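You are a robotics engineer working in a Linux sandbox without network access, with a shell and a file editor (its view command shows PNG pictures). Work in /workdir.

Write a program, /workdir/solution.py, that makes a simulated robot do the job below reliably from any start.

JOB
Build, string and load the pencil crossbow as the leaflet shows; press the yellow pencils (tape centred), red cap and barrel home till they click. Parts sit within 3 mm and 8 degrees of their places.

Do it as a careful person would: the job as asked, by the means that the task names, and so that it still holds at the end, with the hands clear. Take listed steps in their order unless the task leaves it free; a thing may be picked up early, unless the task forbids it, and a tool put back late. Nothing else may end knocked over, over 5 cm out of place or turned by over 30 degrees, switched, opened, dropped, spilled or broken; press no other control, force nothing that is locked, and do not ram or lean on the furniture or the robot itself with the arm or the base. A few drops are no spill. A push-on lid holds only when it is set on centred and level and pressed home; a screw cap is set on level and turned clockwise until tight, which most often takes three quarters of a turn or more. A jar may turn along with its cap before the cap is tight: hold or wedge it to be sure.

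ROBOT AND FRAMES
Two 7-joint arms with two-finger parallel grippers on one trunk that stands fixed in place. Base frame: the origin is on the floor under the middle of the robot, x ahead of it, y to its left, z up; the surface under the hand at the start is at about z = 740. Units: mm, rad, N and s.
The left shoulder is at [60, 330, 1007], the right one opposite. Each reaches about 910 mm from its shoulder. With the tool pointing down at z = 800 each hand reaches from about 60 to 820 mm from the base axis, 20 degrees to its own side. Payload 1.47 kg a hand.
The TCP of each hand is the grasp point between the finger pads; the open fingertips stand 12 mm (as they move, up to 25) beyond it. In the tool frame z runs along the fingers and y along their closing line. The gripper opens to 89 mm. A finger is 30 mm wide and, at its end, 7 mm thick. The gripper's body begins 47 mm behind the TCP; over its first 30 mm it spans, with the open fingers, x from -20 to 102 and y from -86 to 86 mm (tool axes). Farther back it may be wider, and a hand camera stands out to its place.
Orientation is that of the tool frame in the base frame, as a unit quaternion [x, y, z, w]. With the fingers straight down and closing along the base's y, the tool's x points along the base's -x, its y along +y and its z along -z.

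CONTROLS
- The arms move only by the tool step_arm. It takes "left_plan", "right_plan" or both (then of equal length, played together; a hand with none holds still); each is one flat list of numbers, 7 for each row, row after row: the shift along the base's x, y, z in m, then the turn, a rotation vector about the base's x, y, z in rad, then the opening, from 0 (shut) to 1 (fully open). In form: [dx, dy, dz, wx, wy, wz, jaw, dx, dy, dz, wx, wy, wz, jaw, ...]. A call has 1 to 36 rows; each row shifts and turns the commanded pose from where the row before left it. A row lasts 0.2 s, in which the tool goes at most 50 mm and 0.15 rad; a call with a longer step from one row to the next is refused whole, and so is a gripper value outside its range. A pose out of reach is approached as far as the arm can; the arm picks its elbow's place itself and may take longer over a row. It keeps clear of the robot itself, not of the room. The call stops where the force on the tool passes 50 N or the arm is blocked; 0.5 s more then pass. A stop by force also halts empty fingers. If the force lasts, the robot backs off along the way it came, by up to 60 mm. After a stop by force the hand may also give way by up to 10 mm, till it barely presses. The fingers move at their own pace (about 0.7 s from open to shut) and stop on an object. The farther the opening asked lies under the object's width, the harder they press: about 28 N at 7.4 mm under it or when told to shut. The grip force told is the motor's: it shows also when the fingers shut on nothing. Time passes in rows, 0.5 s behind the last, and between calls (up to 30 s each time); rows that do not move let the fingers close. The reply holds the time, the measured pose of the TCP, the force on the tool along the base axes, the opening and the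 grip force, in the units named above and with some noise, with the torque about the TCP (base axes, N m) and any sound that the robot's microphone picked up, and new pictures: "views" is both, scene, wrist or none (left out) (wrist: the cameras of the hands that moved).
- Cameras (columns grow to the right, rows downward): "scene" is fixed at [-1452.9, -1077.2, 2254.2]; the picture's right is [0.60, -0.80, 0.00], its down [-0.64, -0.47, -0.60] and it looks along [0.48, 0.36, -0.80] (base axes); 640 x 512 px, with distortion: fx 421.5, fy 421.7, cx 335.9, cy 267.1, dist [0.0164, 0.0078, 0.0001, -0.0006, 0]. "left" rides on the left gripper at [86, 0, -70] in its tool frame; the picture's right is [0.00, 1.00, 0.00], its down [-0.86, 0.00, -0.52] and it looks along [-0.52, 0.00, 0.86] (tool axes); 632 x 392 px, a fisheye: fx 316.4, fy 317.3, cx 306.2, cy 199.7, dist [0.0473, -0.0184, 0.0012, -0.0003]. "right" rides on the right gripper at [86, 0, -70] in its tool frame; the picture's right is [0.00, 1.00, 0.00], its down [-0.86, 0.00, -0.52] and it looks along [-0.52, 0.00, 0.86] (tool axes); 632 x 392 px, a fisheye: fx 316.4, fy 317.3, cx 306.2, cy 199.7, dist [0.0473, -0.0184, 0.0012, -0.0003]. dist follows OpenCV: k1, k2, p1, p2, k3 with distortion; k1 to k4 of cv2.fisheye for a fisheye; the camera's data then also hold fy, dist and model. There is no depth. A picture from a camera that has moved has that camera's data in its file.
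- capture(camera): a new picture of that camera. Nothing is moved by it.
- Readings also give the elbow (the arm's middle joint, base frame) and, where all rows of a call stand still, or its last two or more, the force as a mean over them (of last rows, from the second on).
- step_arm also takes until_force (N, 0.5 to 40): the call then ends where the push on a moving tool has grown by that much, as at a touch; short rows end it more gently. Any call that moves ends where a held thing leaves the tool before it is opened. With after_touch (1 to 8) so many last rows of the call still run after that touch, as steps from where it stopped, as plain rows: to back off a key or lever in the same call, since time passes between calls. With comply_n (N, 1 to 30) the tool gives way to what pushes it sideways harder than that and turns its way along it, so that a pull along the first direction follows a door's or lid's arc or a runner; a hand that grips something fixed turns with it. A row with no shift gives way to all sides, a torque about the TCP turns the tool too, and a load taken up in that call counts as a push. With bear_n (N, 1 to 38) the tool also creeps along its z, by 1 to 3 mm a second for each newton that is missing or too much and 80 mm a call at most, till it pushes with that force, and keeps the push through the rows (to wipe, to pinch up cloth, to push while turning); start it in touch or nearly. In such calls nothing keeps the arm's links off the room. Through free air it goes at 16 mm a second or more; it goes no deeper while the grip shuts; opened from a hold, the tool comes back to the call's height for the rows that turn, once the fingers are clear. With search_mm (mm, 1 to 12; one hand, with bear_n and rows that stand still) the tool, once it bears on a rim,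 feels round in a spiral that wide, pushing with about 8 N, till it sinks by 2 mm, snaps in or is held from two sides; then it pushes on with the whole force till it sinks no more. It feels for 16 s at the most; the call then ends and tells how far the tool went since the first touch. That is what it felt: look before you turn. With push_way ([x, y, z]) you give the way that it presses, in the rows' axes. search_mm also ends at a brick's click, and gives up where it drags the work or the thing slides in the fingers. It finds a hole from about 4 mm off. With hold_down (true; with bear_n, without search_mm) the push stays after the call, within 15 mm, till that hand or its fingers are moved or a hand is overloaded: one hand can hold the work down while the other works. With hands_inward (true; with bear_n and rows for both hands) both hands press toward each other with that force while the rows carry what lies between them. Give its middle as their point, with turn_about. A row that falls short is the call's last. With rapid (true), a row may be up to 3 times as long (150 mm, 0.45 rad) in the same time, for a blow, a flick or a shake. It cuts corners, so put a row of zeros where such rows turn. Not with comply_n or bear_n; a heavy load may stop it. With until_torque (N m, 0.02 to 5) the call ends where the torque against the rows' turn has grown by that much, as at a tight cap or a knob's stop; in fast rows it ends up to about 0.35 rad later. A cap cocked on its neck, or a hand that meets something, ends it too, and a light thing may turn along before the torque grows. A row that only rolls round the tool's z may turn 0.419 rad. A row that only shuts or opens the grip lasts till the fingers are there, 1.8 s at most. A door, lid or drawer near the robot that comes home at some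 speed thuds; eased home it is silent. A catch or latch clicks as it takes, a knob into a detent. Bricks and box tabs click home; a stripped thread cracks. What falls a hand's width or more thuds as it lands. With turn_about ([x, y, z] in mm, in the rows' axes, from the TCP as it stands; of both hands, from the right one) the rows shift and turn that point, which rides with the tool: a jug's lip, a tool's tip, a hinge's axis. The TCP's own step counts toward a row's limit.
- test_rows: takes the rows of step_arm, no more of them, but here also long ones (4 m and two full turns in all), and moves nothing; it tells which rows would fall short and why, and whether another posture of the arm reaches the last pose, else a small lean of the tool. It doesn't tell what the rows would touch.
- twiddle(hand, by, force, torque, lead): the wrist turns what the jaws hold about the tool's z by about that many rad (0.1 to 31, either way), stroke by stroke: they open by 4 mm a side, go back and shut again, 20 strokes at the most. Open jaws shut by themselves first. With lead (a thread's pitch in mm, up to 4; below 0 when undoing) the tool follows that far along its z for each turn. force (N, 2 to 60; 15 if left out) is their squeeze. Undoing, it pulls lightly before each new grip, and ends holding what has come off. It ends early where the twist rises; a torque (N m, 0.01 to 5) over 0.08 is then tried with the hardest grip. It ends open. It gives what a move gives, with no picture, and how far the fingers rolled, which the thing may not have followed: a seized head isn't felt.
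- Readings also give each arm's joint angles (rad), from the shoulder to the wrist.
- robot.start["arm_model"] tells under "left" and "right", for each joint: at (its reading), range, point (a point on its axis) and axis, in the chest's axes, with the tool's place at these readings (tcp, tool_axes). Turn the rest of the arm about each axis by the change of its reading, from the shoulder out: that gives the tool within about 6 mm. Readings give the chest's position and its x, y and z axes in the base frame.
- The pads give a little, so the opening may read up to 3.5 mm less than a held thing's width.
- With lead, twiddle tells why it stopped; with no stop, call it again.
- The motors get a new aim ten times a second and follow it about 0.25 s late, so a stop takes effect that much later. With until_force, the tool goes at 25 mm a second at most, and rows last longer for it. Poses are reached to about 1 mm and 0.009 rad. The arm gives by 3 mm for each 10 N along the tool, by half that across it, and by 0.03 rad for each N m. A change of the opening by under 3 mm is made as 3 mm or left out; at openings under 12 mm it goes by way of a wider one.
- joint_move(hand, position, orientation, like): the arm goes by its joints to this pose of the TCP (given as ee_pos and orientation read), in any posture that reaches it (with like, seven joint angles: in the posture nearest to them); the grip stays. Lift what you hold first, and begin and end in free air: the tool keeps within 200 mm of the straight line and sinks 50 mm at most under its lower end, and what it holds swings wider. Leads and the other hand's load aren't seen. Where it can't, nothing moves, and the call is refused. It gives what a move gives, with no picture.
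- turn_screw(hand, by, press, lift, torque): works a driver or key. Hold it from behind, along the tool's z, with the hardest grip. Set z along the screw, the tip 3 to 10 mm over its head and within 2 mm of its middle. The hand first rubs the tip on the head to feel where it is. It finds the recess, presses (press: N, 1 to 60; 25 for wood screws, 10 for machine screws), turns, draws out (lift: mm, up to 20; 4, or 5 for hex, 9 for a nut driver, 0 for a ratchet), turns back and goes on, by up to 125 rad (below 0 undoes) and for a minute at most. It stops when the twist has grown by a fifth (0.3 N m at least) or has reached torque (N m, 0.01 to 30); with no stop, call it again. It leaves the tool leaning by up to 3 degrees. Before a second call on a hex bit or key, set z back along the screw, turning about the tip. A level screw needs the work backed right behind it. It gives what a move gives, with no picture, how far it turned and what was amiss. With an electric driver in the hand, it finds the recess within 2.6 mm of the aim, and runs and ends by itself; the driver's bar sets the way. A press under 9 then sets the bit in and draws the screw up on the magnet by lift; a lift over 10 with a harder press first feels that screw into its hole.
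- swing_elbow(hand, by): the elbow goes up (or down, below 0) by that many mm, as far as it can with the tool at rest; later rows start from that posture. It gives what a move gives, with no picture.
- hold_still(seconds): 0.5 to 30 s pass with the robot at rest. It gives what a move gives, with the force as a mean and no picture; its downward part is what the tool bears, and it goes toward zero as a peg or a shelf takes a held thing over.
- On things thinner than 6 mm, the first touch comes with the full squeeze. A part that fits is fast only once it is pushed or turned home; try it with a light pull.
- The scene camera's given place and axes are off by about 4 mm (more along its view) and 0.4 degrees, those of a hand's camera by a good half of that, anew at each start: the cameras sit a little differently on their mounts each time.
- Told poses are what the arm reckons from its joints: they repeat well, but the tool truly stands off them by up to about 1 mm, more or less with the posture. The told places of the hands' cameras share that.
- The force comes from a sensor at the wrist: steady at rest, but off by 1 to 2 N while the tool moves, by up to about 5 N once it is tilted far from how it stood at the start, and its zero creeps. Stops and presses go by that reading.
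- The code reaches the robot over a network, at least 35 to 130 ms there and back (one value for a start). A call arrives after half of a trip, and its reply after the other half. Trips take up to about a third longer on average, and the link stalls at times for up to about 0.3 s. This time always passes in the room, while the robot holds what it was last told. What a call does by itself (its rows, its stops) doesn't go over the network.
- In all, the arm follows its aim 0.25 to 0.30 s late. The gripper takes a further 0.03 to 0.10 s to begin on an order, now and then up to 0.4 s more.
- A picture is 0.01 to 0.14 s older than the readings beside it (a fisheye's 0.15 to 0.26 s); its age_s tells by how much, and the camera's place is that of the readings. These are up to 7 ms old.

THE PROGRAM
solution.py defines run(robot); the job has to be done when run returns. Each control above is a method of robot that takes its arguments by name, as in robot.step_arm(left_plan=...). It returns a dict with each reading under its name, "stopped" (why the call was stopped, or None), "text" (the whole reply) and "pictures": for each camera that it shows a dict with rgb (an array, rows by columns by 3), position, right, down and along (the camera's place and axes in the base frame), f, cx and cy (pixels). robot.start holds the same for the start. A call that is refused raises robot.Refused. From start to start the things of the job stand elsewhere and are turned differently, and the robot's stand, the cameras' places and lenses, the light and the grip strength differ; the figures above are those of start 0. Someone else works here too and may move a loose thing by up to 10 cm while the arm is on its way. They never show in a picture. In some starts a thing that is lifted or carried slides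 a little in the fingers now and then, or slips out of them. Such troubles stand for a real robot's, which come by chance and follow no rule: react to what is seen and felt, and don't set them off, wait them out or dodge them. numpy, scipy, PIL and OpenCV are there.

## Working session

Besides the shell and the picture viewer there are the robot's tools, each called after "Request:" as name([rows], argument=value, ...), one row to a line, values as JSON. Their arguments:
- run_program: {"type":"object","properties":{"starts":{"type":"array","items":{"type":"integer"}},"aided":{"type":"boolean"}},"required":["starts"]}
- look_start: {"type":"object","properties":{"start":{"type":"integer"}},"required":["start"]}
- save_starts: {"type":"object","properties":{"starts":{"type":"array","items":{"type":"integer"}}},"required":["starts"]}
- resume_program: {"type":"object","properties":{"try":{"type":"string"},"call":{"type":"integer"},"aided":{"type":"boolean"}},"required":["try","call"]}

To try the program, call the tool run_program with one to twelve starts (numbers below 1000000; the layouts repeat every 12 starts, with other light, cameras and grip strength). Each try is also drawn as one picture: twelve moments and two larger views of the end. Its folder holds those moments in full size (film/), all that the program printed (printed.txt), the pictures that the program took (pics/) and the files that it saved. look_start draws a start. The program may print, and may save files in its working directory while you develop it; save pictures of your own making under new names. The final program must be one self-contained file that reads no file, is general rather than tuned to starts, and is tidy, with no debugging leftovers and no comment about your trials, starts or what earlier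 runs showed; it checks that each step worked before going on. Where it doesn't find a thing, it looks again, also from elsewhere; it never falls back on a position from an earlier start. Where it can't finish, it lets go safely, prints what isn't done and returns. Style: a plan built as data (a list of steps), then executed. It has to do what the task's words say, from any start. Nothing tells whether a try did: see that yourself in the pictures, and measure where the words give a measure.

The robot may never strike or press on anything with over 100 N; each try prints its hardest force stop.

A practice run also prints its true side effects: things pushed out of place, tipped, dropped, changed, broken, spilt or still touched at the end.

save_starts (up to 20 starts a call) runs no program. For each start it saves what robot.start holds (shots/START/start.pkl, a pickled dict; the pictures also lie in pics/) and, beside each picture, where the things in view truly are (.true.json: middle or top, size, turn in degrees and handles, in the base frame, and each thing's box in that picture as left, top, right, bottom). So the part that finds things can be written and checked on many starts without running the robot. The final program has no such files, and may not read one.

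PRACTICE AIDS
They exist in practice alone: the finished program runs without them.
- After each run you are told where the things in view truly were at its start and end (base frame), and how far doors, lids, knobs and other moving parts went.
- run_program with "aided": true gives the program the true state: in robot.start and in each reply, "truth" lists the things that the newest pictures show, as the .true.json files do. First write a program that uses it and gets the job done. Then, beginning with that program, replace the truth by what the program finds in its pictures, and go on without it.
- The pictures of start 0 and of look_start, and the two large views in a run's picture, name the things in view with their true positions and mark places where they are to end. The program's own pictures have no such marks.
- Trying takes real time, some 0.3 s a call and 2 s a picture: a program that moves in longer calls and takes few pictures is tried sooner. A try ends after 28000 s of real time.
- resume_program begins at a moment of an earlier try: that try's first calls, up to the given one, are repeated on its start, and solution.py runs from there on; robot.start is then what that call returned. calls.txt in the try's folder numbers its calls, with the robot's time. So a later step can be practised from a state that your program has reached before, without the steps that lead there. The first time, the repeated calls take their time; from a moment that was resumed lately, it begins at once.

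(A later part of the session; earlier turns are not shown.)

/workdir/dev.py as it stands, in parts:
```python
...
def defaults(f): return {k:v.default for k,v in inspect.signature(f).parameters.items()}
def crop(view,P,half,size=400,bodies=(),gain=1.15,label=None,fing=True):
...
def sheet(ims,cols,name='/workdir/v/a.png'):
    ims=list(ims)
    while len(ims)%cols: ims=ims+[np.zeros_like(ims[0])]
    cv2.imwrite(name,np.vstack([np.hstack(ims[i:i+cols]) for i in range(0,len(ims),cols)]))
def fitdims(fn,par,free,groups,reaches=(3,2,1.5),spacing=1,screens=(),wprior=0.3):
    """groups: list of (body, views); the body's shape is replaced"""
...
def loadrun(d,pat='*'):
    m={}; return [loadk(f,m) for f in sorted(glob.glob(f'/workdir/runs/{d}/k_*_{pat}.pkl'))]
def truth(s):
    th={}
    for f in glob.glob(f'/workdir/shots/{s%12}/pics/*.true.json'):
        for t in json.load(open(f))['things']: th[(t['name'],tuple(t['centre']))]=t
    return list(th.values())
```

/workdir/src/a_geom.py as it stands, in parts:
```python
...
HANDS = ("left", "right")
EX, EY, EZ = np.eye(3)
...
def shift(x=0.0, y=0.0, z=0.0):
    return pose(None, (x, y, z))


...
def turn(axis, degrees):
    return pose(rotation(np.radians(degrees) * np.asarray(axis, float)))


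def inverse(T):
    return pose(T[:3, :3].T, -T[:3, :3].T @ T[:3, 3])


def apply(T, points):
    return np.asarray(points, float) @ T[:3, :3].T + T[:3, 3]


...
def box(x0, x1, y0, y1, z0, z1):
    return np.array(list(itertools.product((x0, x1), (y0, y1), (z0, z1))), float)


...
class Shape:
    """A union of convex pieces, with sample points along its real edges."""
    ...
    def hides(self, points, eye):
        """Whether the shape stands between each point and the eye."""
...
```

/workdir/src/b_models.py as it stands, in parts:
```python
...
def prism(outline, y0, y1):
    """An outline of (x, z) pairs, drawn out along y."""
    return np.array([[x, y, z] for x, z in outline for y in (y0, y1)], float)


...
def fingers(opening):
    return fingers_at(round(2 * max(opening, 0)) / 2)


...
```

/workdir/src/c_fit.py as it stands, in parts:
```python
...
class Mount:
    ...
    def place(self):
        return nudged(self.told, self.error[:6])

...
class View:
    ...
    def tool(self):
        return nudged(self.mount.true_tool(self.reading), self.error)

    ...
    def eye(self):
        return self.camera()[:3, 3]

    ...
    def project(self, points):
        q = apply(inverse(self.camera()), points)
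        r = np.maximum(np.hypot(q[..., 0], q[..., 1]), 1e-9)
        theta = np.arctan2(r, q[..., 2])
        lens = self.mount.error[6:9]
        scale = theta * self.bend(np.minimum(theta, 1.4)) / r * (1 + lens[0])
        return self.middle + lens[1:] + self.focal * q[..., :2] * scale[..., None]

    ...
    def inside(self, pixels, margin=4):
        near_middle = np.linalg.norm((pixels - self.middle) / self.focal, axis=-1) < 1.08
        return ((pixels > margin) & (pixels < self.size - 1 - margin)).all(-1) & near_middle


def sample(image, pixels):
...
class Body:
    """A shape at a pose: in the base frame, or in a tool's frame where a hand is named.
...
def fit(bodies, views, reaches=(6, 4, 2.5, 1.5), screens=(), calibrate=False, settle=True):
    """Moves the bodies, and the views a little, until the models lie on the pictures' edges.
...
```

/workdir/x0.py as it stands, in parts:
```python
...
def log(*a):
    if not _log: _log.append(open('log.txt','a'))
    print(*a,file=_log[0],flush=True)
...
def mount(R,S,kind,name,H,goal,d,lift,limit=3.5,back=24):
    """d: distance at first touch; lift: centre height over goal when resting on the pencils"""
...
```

View /workdir/v/a.png

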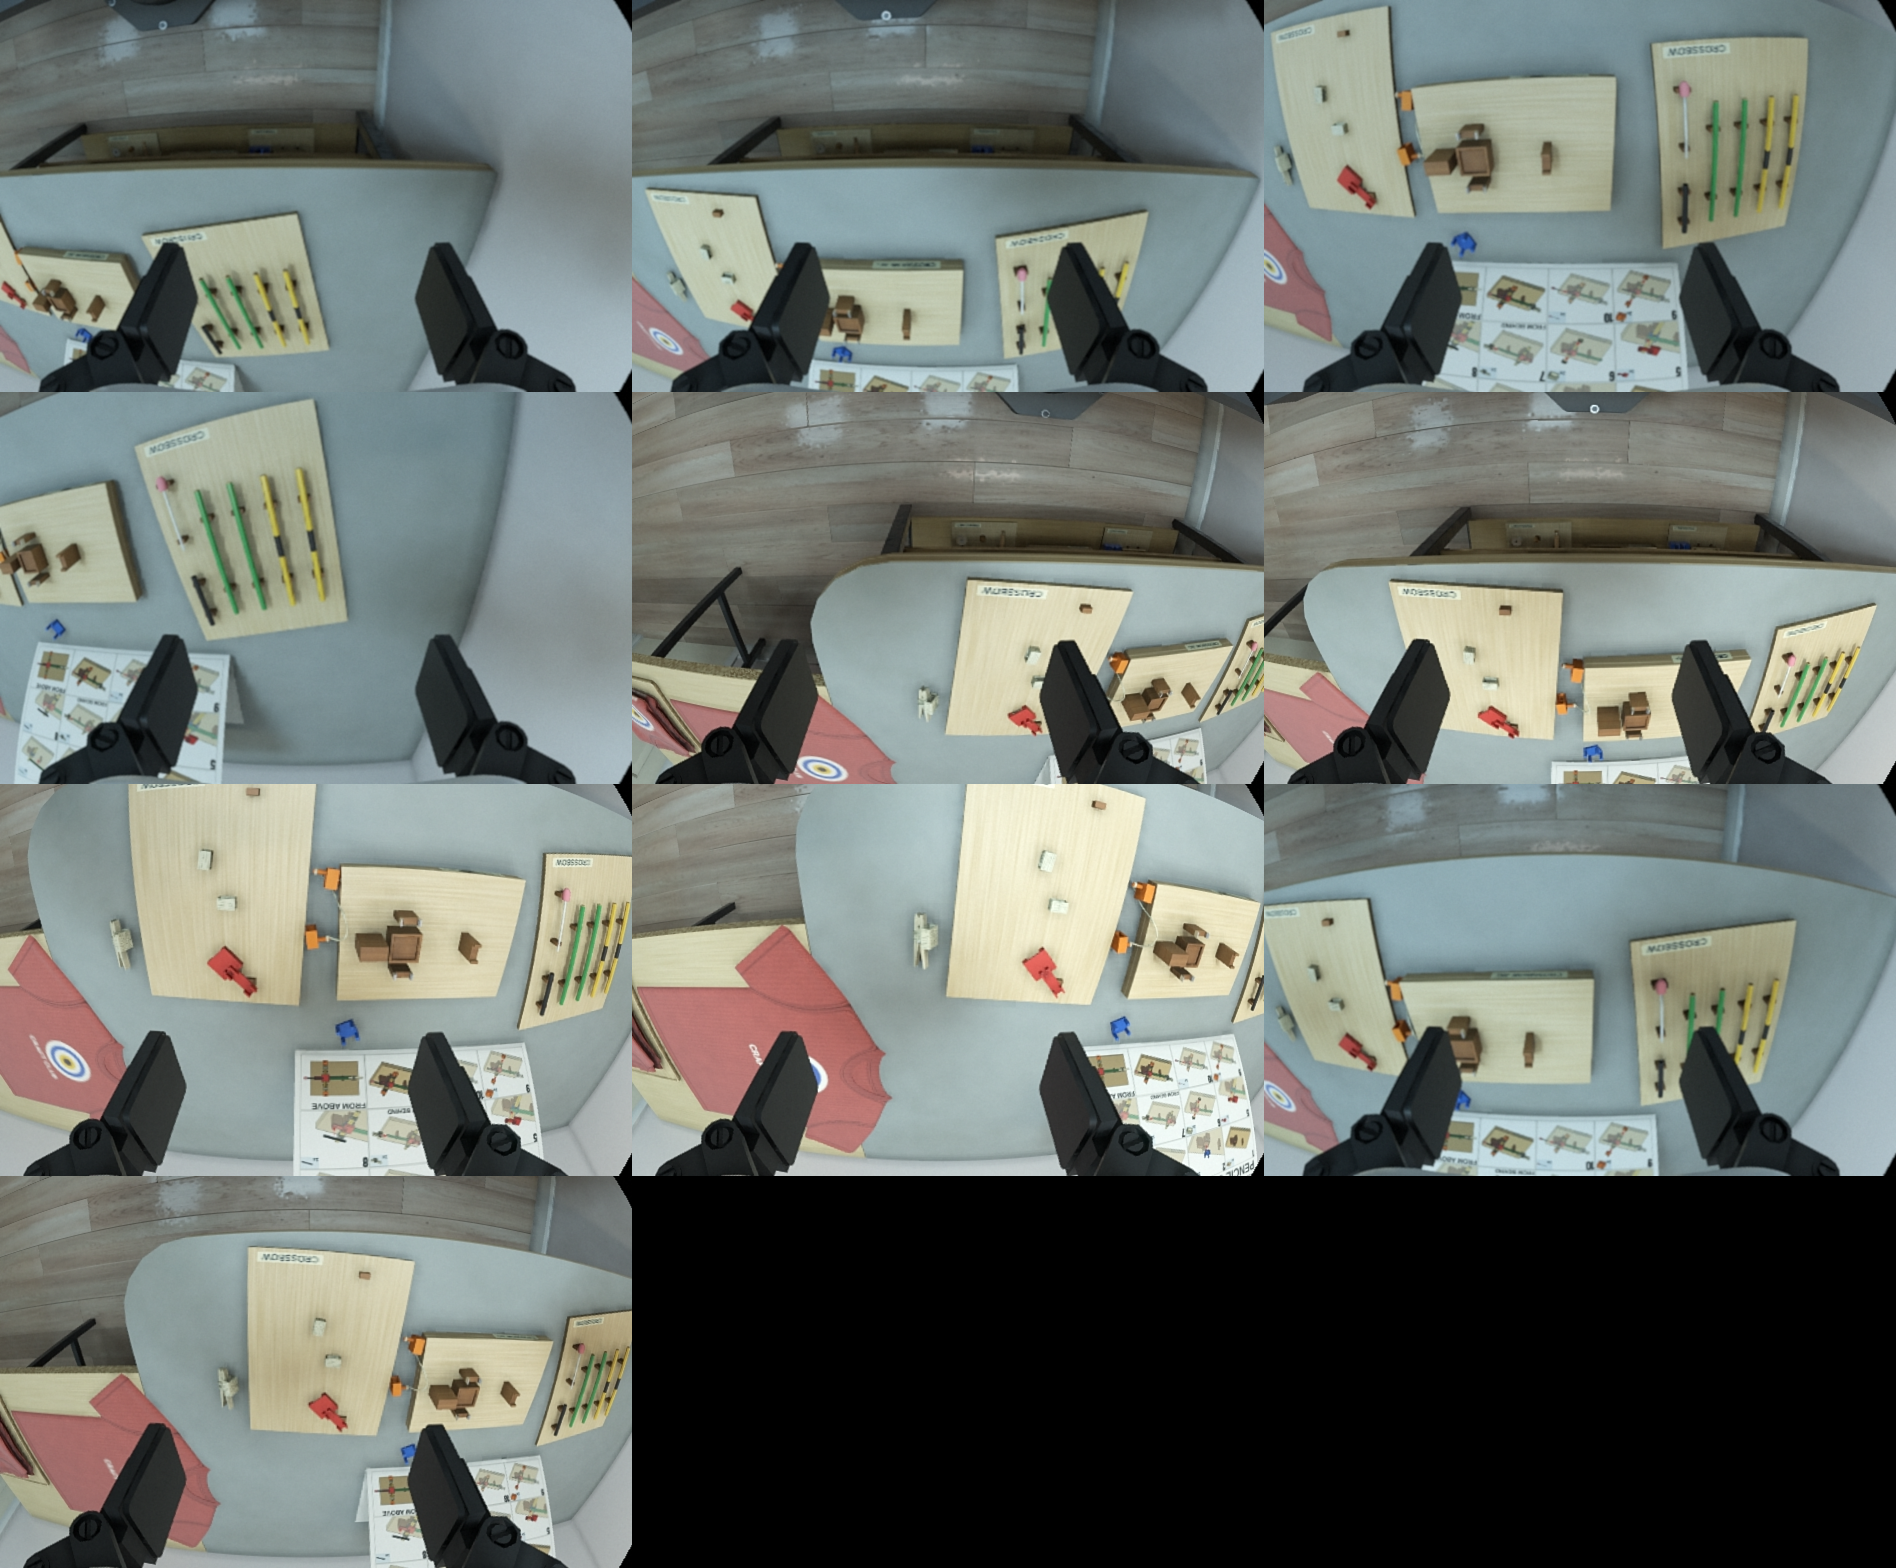

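```bash
cd /workdir && cat > t.py <<'EOF'
from dev import *
colour_map=lambda v,c:None
import collections
def chroma(rgb):
    L=np.log(np.asarray(rgb,float)+4); return np.stack([L[...,0]-L[...,1],L[...,2]-L[...,1],L.mean(-1)],-1)
rows=collections.defaultdict(list)
for s in range(12):
    vs=loadrun(f'008_start{s}'); th=truth(s)
    J=[t for t in th if 'jig' in t['name']][0]; JT=shift(*J['centre'][:2],740)@turn(EZ,J['yaw'])@shift(45)
    ref={}
    for h in HANDS:
        w=[];tb=[]
        for v in vs:
            if v.hand!=h or v.tag!='jig': continue
            for P,acc in ((apply(JT,[[-60,50,26],[-60,-50,26],[-120,40,26],[-120,-40,26],[50,50,26],[50,-50,26]]),w),(apply(JT,[[-60,110,0],[-60,-110,0],[0,110,0],[0,-110,0]]),tb)):
                p=v.project(P); ok=v.inside(p)&~fingers(v.opening).hides(apply(inverse(v.tool()),P),v.mount.place()[:3,3])&(p[:,1]<300); acc+=list(chroma(sample(cv2.blur(v.rgb,(5,5)),p[ok])))
        ref[h]=(np.median(w,0),np.median(tb,0)); print(s,h,ref[h][0],ref[h][1],ref[h][0]-ref[h][1],np.std(w,0))
    for t in th:
        for v in vs:
            if v.tag in('start',): continue
            P=np.array(t['centre'],float)
            if 'band' in t['name'] and 'peg' not in t['name']: P[2]+=5
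            if 'peg' in t['name']: P[2]+=8
            if 'dart' in t['name']: P=P+turn(EZ,t['yaw'])[:3,0]*40
            if 'taped' in t['name']: P=P+turn(EZ,t['yaw'])[:3,1]*32
            if 'saddle' in t['name']: P[2]-=5
            if 'cap' in t['name']: P=P-turn(EZ,t['yaw'])[:3,0]*20
            if 'board' in t['name'] or 'jig' in t['name'] or 'bow' in t['name']: continue
            p=v.project(P[None])
            if v.inside(p,20)[0] and p[0,1]<240 and np.linalg.norm(P-v.eye())<430: rows[t['name']].append(chroma(sample(cv2.blur(v.rgb,(3,3)),p))[0]-ref[v.hand][0])
for k,r in rows.items():
    print(k,len(r)); print(np.percentile(r,[5,25,50,75,95],axis=0).T)
EOF
python t.py
```

```text
0 left [ 0.04 -0.25  4.96] [-0.05 -0.12  4.82] [ 0.09 -0.13  0.14] [0.03 0.04 0.14]
0 right [-0.04 -0.19  5.03] [-0.17 -0.02  4.77] [ 0.13 -0.17  0.26] [0.02 0.03 0.14]
1 left [ 0.01 -0.19  5.27] [-0.03 -0.15  5.1 ] [ 0.03 -0.04  0.17] [0.02 0.04 0.12]
1 right [ 0.02 -0.21  5.25] [-0.08 -0.1   5.05] [ 0.1  -0.11  0.2 ] [0.04 0.06 0.17]
2 left [-0.02 -0.22  5.07] [-0.12 -0.08  4.77] [ 0.1  -0.14  0.29] [0.02 0.03 0.18]
2 right [ 0.02 -0.22  5.04] [-0.09 -0.1   4.8 ] [ 0.11 -0.12  0.24] [0.02 0.03 0.12]
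3 left [ 0.09 -0.31  5.12] [ 0.04 -0.25  4.89] [ 0.05 -0.05  0.23] [0.02 0.03 0.11]
3 right [ 0.03 -0.22  5.22] [-0.06 -0.12  5.04] [ 0.09 -0.1   0.18] [0.07 0.09 0.35]
4 left [-0.01 -0.19  5.09] [-0.1  -0.07  4.8 ] [ 0.08 -0.13  0.28] [0.03 0.04 0.16]
4 right [-0.02 -0.18  5.16] [-0.15 -0.03  4.88] [ 0.14 -0.15  0.28] [0.02 0.04 0.11]
5 left [-0.04 -0.14  5.1 ] [-0.13 -0.02  4.89] [ 0.09 -0.11  0.21] [0.02 0.03 0.18]
5 right [ 0.03 -0.17  5.29] [-0.05 -0.07  5.09] [ 0.09 -0.11  0.2 ] [0.07 0.05 0.21]
6 left [ 0.03 -0.2   5.25] [-0.06 -0.06  5.01] [ 0.1  -0.14  0.25] [0.02 0.03 0.13]
6 right [-0.02 -0.17  5.19] [-0.16 -0.01  5.  ] [ 0.14 -0.16  0.19] [0.04 0.05 0.17]
7 left [ 0.01 -0.18  5.13] [-0.05 -0.09  4.9 ] [ 0.06 -0.08  0.22] [0.02 0.03 0.12]
7 right [ 0.01 -0.17  5.2 ] [-0.08 -0.03  5.03] [ 0.09 -0.14  0.17] [0.05 0.07 0.27]
8 left [-0.01 -0.2   5.07] [-0.11 -0.06  4.88] [ 0.1  -0.14  0.2 ] [0.02 0.03 0.14]
8 right [ 0.   -0.19  5.1 ] [-0.1  -0.05  4.85] [ 0.1  -0.14  0.25] [0.02 0.03 0.11]
9 left [ 0.01 -0.2   5.13] [-0.09 -0.06  4.9 ] [ 0.09 -0.14  0.23] [0.03 0.03 0.3 ]
9 right [ 0.02 -0.18  5.08] [-0.1  -0.03  4.81] [ 0.12 -0.16  0.28] [0.03 0.03 0.2 ]
10 left [ 0.02 -0.23  5.19] [-0.06 -0.15  5.  ] [ 0.08 -0.09  0.19] [0.03 0.05 0.33]
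10 right [ 0.03 -0.2   5.15] [-0.08 -0.05  4.95] [ 0.11 -0.15  0.2 ] [0.04 0.05 0.18]
11 left [ 0.02 -0.19  5.08] [-0.02 -0.11  4.95] [ 0.05 -0.07  0.13] [0.02 0.03 0.09]
11 right [ 0.04 -0.21  5.21] [-0.09 -0.04  4.97] [ 0.12 -0.17  0.23] [0.05 0.06 0.23]
stock pencil 90
[[-0.9  -0.82 -0.73 -0.59 -0.41]
 [-0.39 -0.34 -0.31 -0.26 -0.13]
 [-0.97 -0.68 -0.56 -0.45 -0.34]]
cross saddle 89
[[-0.69 -0.64 -0.57 -0.51 -0.39]
 [ 0.63  0.72  0.76  0.8   0.83]
 [-1.01 -0.8  -0.61 -0.45 -0.31]]
wound band 224
[[-0.11 -0.09 -0.08 -0.07 -0.05]
 [ 0.02  0.07  0.09  0.1   0.12]
 [-0.27 -0.05  0.06  0.14  0.22]]
banded clothes peg 89
[[-0.11 -0.09 -0.07 -0.06 -0.05]
 [ 0.    0.06  0.09  0.1   0.11]
 [-0.41 -0.14  0.02  0.1   0.16]]
string tip 270
[[ 0.05  0.36  0.43  0.5   0.56]
 [-0.77 -0.63 -0.57 -0.46  0.02]
 [-1.36 -0.85 -0.56 -0.39 -0.17]]
eraser-tipped dart 48
[[ 0.15  0.3   0.32  0.35  0.39]
 [ 0.09  0.23  0.25  0.26  0.28]
 [-0.32 -0.16 -0.07 -0.02  0.09]]
taped pencil 75
[[ 0.05  0.06  0.08  0.09  0.12]
 [-0.78 -0.74 -0.68 -0.61 -0.34]
 [-0.56 -0.34 -0.27 -0.2  -0.1 ]]
cross cap 79
[[ 0.65  0.8   0.84  0.87  0.91]
 [ 0.07  0.09  0.11  0.13  0.16]
 [-1.01 -0.76 -0.64 -0.56 -0.39]]
short barrel 59
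[[-0.11 -0.09 -0.08 -0.06 -0.01]
 [ 0.01  0.12  0.16  0.18  0.21]
 [-1.39 -1.22 -1.12 -1.02 -0.67]]
```

```bash
cd /workdir && cat > t.py <<'EOF'
from dev import *
colour_map=lambda v,c:None
ims=[]
for s in (0,1,2,4,5,7):
    vs=loadrun(f'008_start{s}','survey'); th=truth(s)
    for name,h in (('clip board',752),('pencil board',760)):
        t=[t for t in th if t['name']==name]
        if not t: ims.append(np.zeros((480,320,3),np.uint8)); continue
        t=t[0]; print(s,t['name'],t['centre'],t['yaw'],t['size'])
        T=shift(*t['centre'][:2],h)@turn(EZ,t['yaw'])
        u,w=np.meshgrid(np.arange(-120,120,.75),np.arange(-180,180,.75)); P=apply(T,np.stack([u,w,0*u],-1)); acc=[]
        for v in vs:
            p=v.project(P); im=sample(v.rgb,p).astype(float); im[~v.inside(p)|(p[...,1]>245)]=np.nan; im*=150/np.nanmedian(im) if np.isfinite(im).any() else 1; acc.append(im)
        im=np.nan_to_num(np.nanmedian(acc,0)).clip(0,255).astype(np.uint8)[:,:,::-1].copy(); ims.append(im)
sheet(ims,6)
EOF
python t.py 2>&1 | grep -v Warn | grep -v nanmed; cat leaf.py
```

```text
0 clip board [400.0, -103.0, 750.0] -90.0 [220.0, 300.0, 19.0]
1 clip board [500.0, -203.0, 750.0] -90.0 [220.0, 300.0, 19.0]
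2 clip board [450.0, -253.0, 750.0] -90.0 [220.0, 300.0, 19.0]
2 pencil board [474.0, 308.0, 753.0] -83.0 [220.0, 300.0, 27.0]
4 clip board [433.0, -182.0, 750.0] -89.0 [220.0, 300.0, 19.0]
5 clip board [575.0, -204.0, 750.0] -94.0 [220.0, 300.0, 19.0]
7 clip board [424.0, -91.0, 750.0] -92.0 [220.0, 300.0, 19.0]
7 pencil board [440.0, 475.0, 753.0] -96.0 [220.0, 300.0, 27.0]
from cam import *
import glob
fs=sorted(glob.glob('runs/003_start0/pics/*left.png'))[1:]
TL=np.array([832.9,345.3,1003.2]);TR=np.array([764.1,-62.3,1003.7]);BL=np.array([689.6,370,745])
ex=TR-TL; ey=BL-TL
i=0; out={}
for r in range(3):
    for c in (range(4) if r%2==0 else range(3,-1,-1)):
        cam=load(fs[i]); i+=1
        u,v=np.meshgrid(np.linspace(-.03,1.03,800),np.linspace(-.03,1.03,700))
        P=TL+ex*(0.02+0.96*(c+u)/4)[...,None]+ey*(0.10+0.88*(r+v)/3)[...,None]
        m=proj(cam,P).astype(np.float32)
        im=cv2.remap(cam['rgb'][:,:,::-1],m[...,0],m[...,1],cv2.INTER_CUBIC)
        im=np.clip(im*1.25,0,255).astype(np.uint8)
        out[r*4+c]=im; cv2.imwrite(f'v/panel{r*4+c+1}.png',im)
for g in range(3):
    cv2.imwrite(f'v/leaf{g}.png',np.vstack([np.hstack([out[g*4],out[g*4+1]]),np.hstack([out[g*4+2],out[g*4+3]])]))
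```

View /workdir/v/a.png

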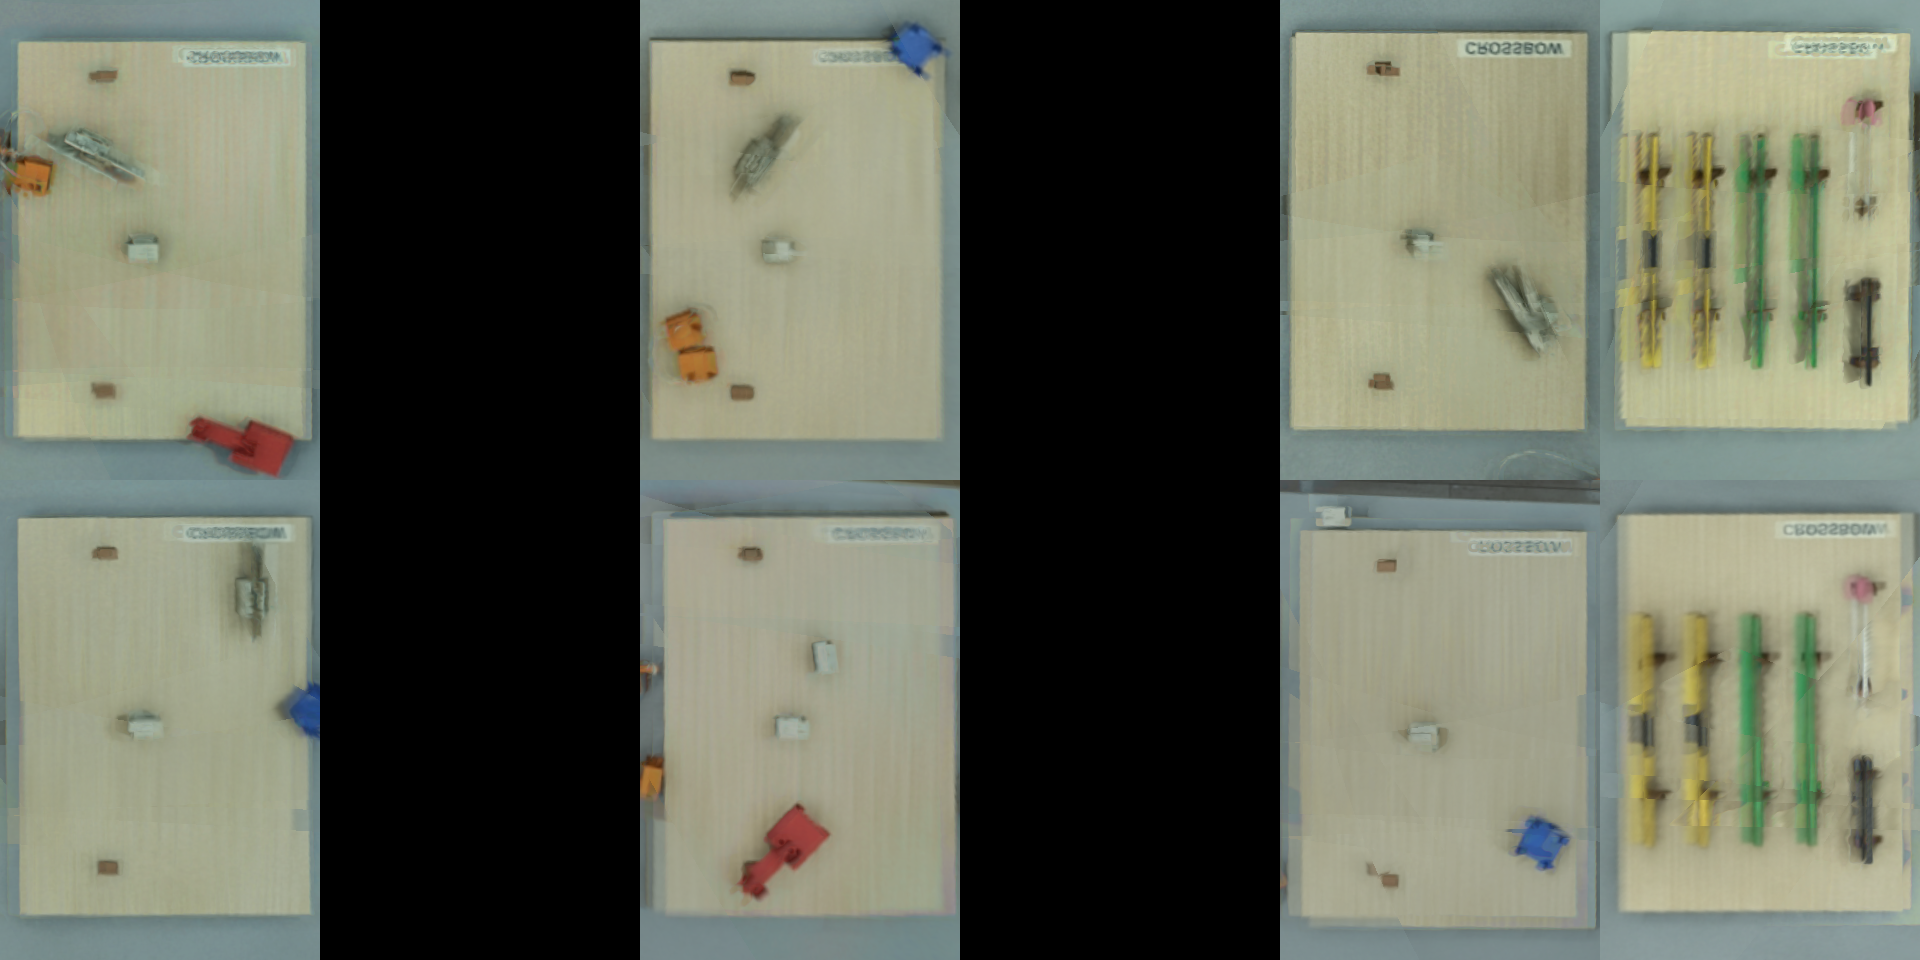

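```bash
cd /workdir && cat > t.py <<'EOF'
from dev import *
colour_map=lambda v,c:None
def rack(w=110,l=150,x0=-80,dx=40,ya=-41,yb=59,h=23.5,rw=7.5,rl=3,xb=80,b0=45,b1=95,hb=23.5,d0=-97,h0=23,w0=9,d1=-25,h1=27,w1=5):
    P=[box(-w,w,-l,l,0,9)]
    for k in range(4):
        for y in (ya,yb): P.append(box(x0+k*dx-rw,x0+k*dx+rw,y-rl,y+rl,9,h))
    for y in (b0,b1): P.append(box(xb-rw,xb+rw,y-rl,y+rl,9,hb))
    return P+[box(xb-w0,xb+w0,d0-rl,d0+rl,9,h0),box(xb-w1,xb+w1,d1-rl,d1+rl,9,h1)]
vs=[v for r in ('018_start0',) for v in loadrun(r,'rack')]+loadrun('008_start0','rack')+loadrun('016_start0','hang')[:3]
b=Body(Shape(rack()),shift(374,457,740)@turn(EZ,-88),[10,10,.01,1e-4,1e-4,.1]); fit([b],vs,(10,8,6,4,3,2)); print(b.T,b.score)
p=fitdims(rack,defaults(rack),list(defaults(rack)),[(b,vs)],reaches=(5,4,3,2,1.5),wprior=.1)
ims=[crop(v,apply(b.T,q),45,480,[b]) for v in vs[:2]+vs[3:4] for q in ((80,-60,20),(60,70,20),(-20,-41,20))]
print(rel if 0 else '', apply(inverse(b.T),[[384,457,764.5],[447.4,377.4,765],[289.7,373.85,766.25]]))
def tray(w=110,l=150,x=-43,y0=-118,y1=118,a=5,c=4,h=19): return [box(-w,w,-l,l,0,9),box(x-a,x+a,y0-c,y0+c,9,h),box(x-a,x+a,y1-c,y1+c,9,h)]
vs=[v for v in loadrun('018_start0') if v.tag in('bore','pre','afterdart','findpeg')]
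b=Body(Shape(tray()),shift(400,-103,740)@turn(EZ,-90),[10,10,.01,1e-4,1e-4,.1]); fit([b],vs,(10,8,6,4,3,2)); print(b.T,b.score)
p=fitdims(tray,defaults(tray),list(defaults(tray))[2:],[(b,vs)],reaches=(5,4,3,2,1.5),wprior=.1)
ims+=[crop(v,apply(b.T,(-43,y,14)),25,480,[b]) for v,y in ((vs[0],118),(vs[0],-118),(vs[2],-118))]
sheet(ims,4)
def leaf(w=208.5,d=146,h=263): return [prism([(0,0),(d,h),(2*d,0)],-w,w)]
vs=loadrun('008_start0','survey')+loadrun('008_start0','start')+loadrun('008_start0','jig')
b=Body(Shape(leaf()),shift(655,166,740)@turn(EZ,-9.6),[30,30,.01,1e-4,1e-4,.1]); fit([b],vs,(14,10,8,6,4,3,2)); print(b.T,b.score)
p=fitdims(leaf,defaults(leaf),list(defaults(leaf)),[(b,vs)],reaches=(5,4,3,2,1.5),wprior=.1)
EOF
python t.py
```

```text
[[  0.03   1.     0.   375.39]
 [ -1.     0.03  -0.   456.81]
 [ -0.    -0.     1.   740.  ]
 [  0.     0.     0.     1.  ]] 0.6319632605344395
rack med 0.163 {'w': 109.65, 'l': 149.58, 'x0': -80.54, 'dx': 40.01, 'ya': -40.18, 'yb': 59.92, 'h': 23.2, 'rw': 7.55, 'rl': 2.92, 'xb': 79.68, 'b0': 44.94, 'b1': 95.03, 'hb': 23.74, 'd0': -94.37, 'h0': 23.08, 'w0': 9.27, 'd1': -25.87, 'h1': 26.45, 'w1': 4.97}
 [[ -0.39   9.3   24.52]
 [ 80.92  70.49  25.23]
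 [ 80.13 -87.25  26.44]]
[[  -0.      1.      0.    400.6 ]
 [  -1.     -0.      0.   -103.73]
 [   0.     -0.      1.    740.  ]
 [   0.      0.      0.      1.  ]] 0.6412465358915067
tray med 0.125 {'w': 110.0, 'l': 150.0, 'x': -43.28, 'y0': -116.68, 'y1': 116.16, 'a': 6.48, 'c': 3.82, 'h': 19.38}
[[  0.99   0.16  -0.   658.94]
 [ -0.16   0.99  -0.   162.9 ]
 [  0.     0.     1.   740.  ]
 [  0.     0.     0.     1.  ]] 0.6856636511164869
leaf med 0.082 {'w': 211.34, 'd': 147.09, 'h': 264.0}
```

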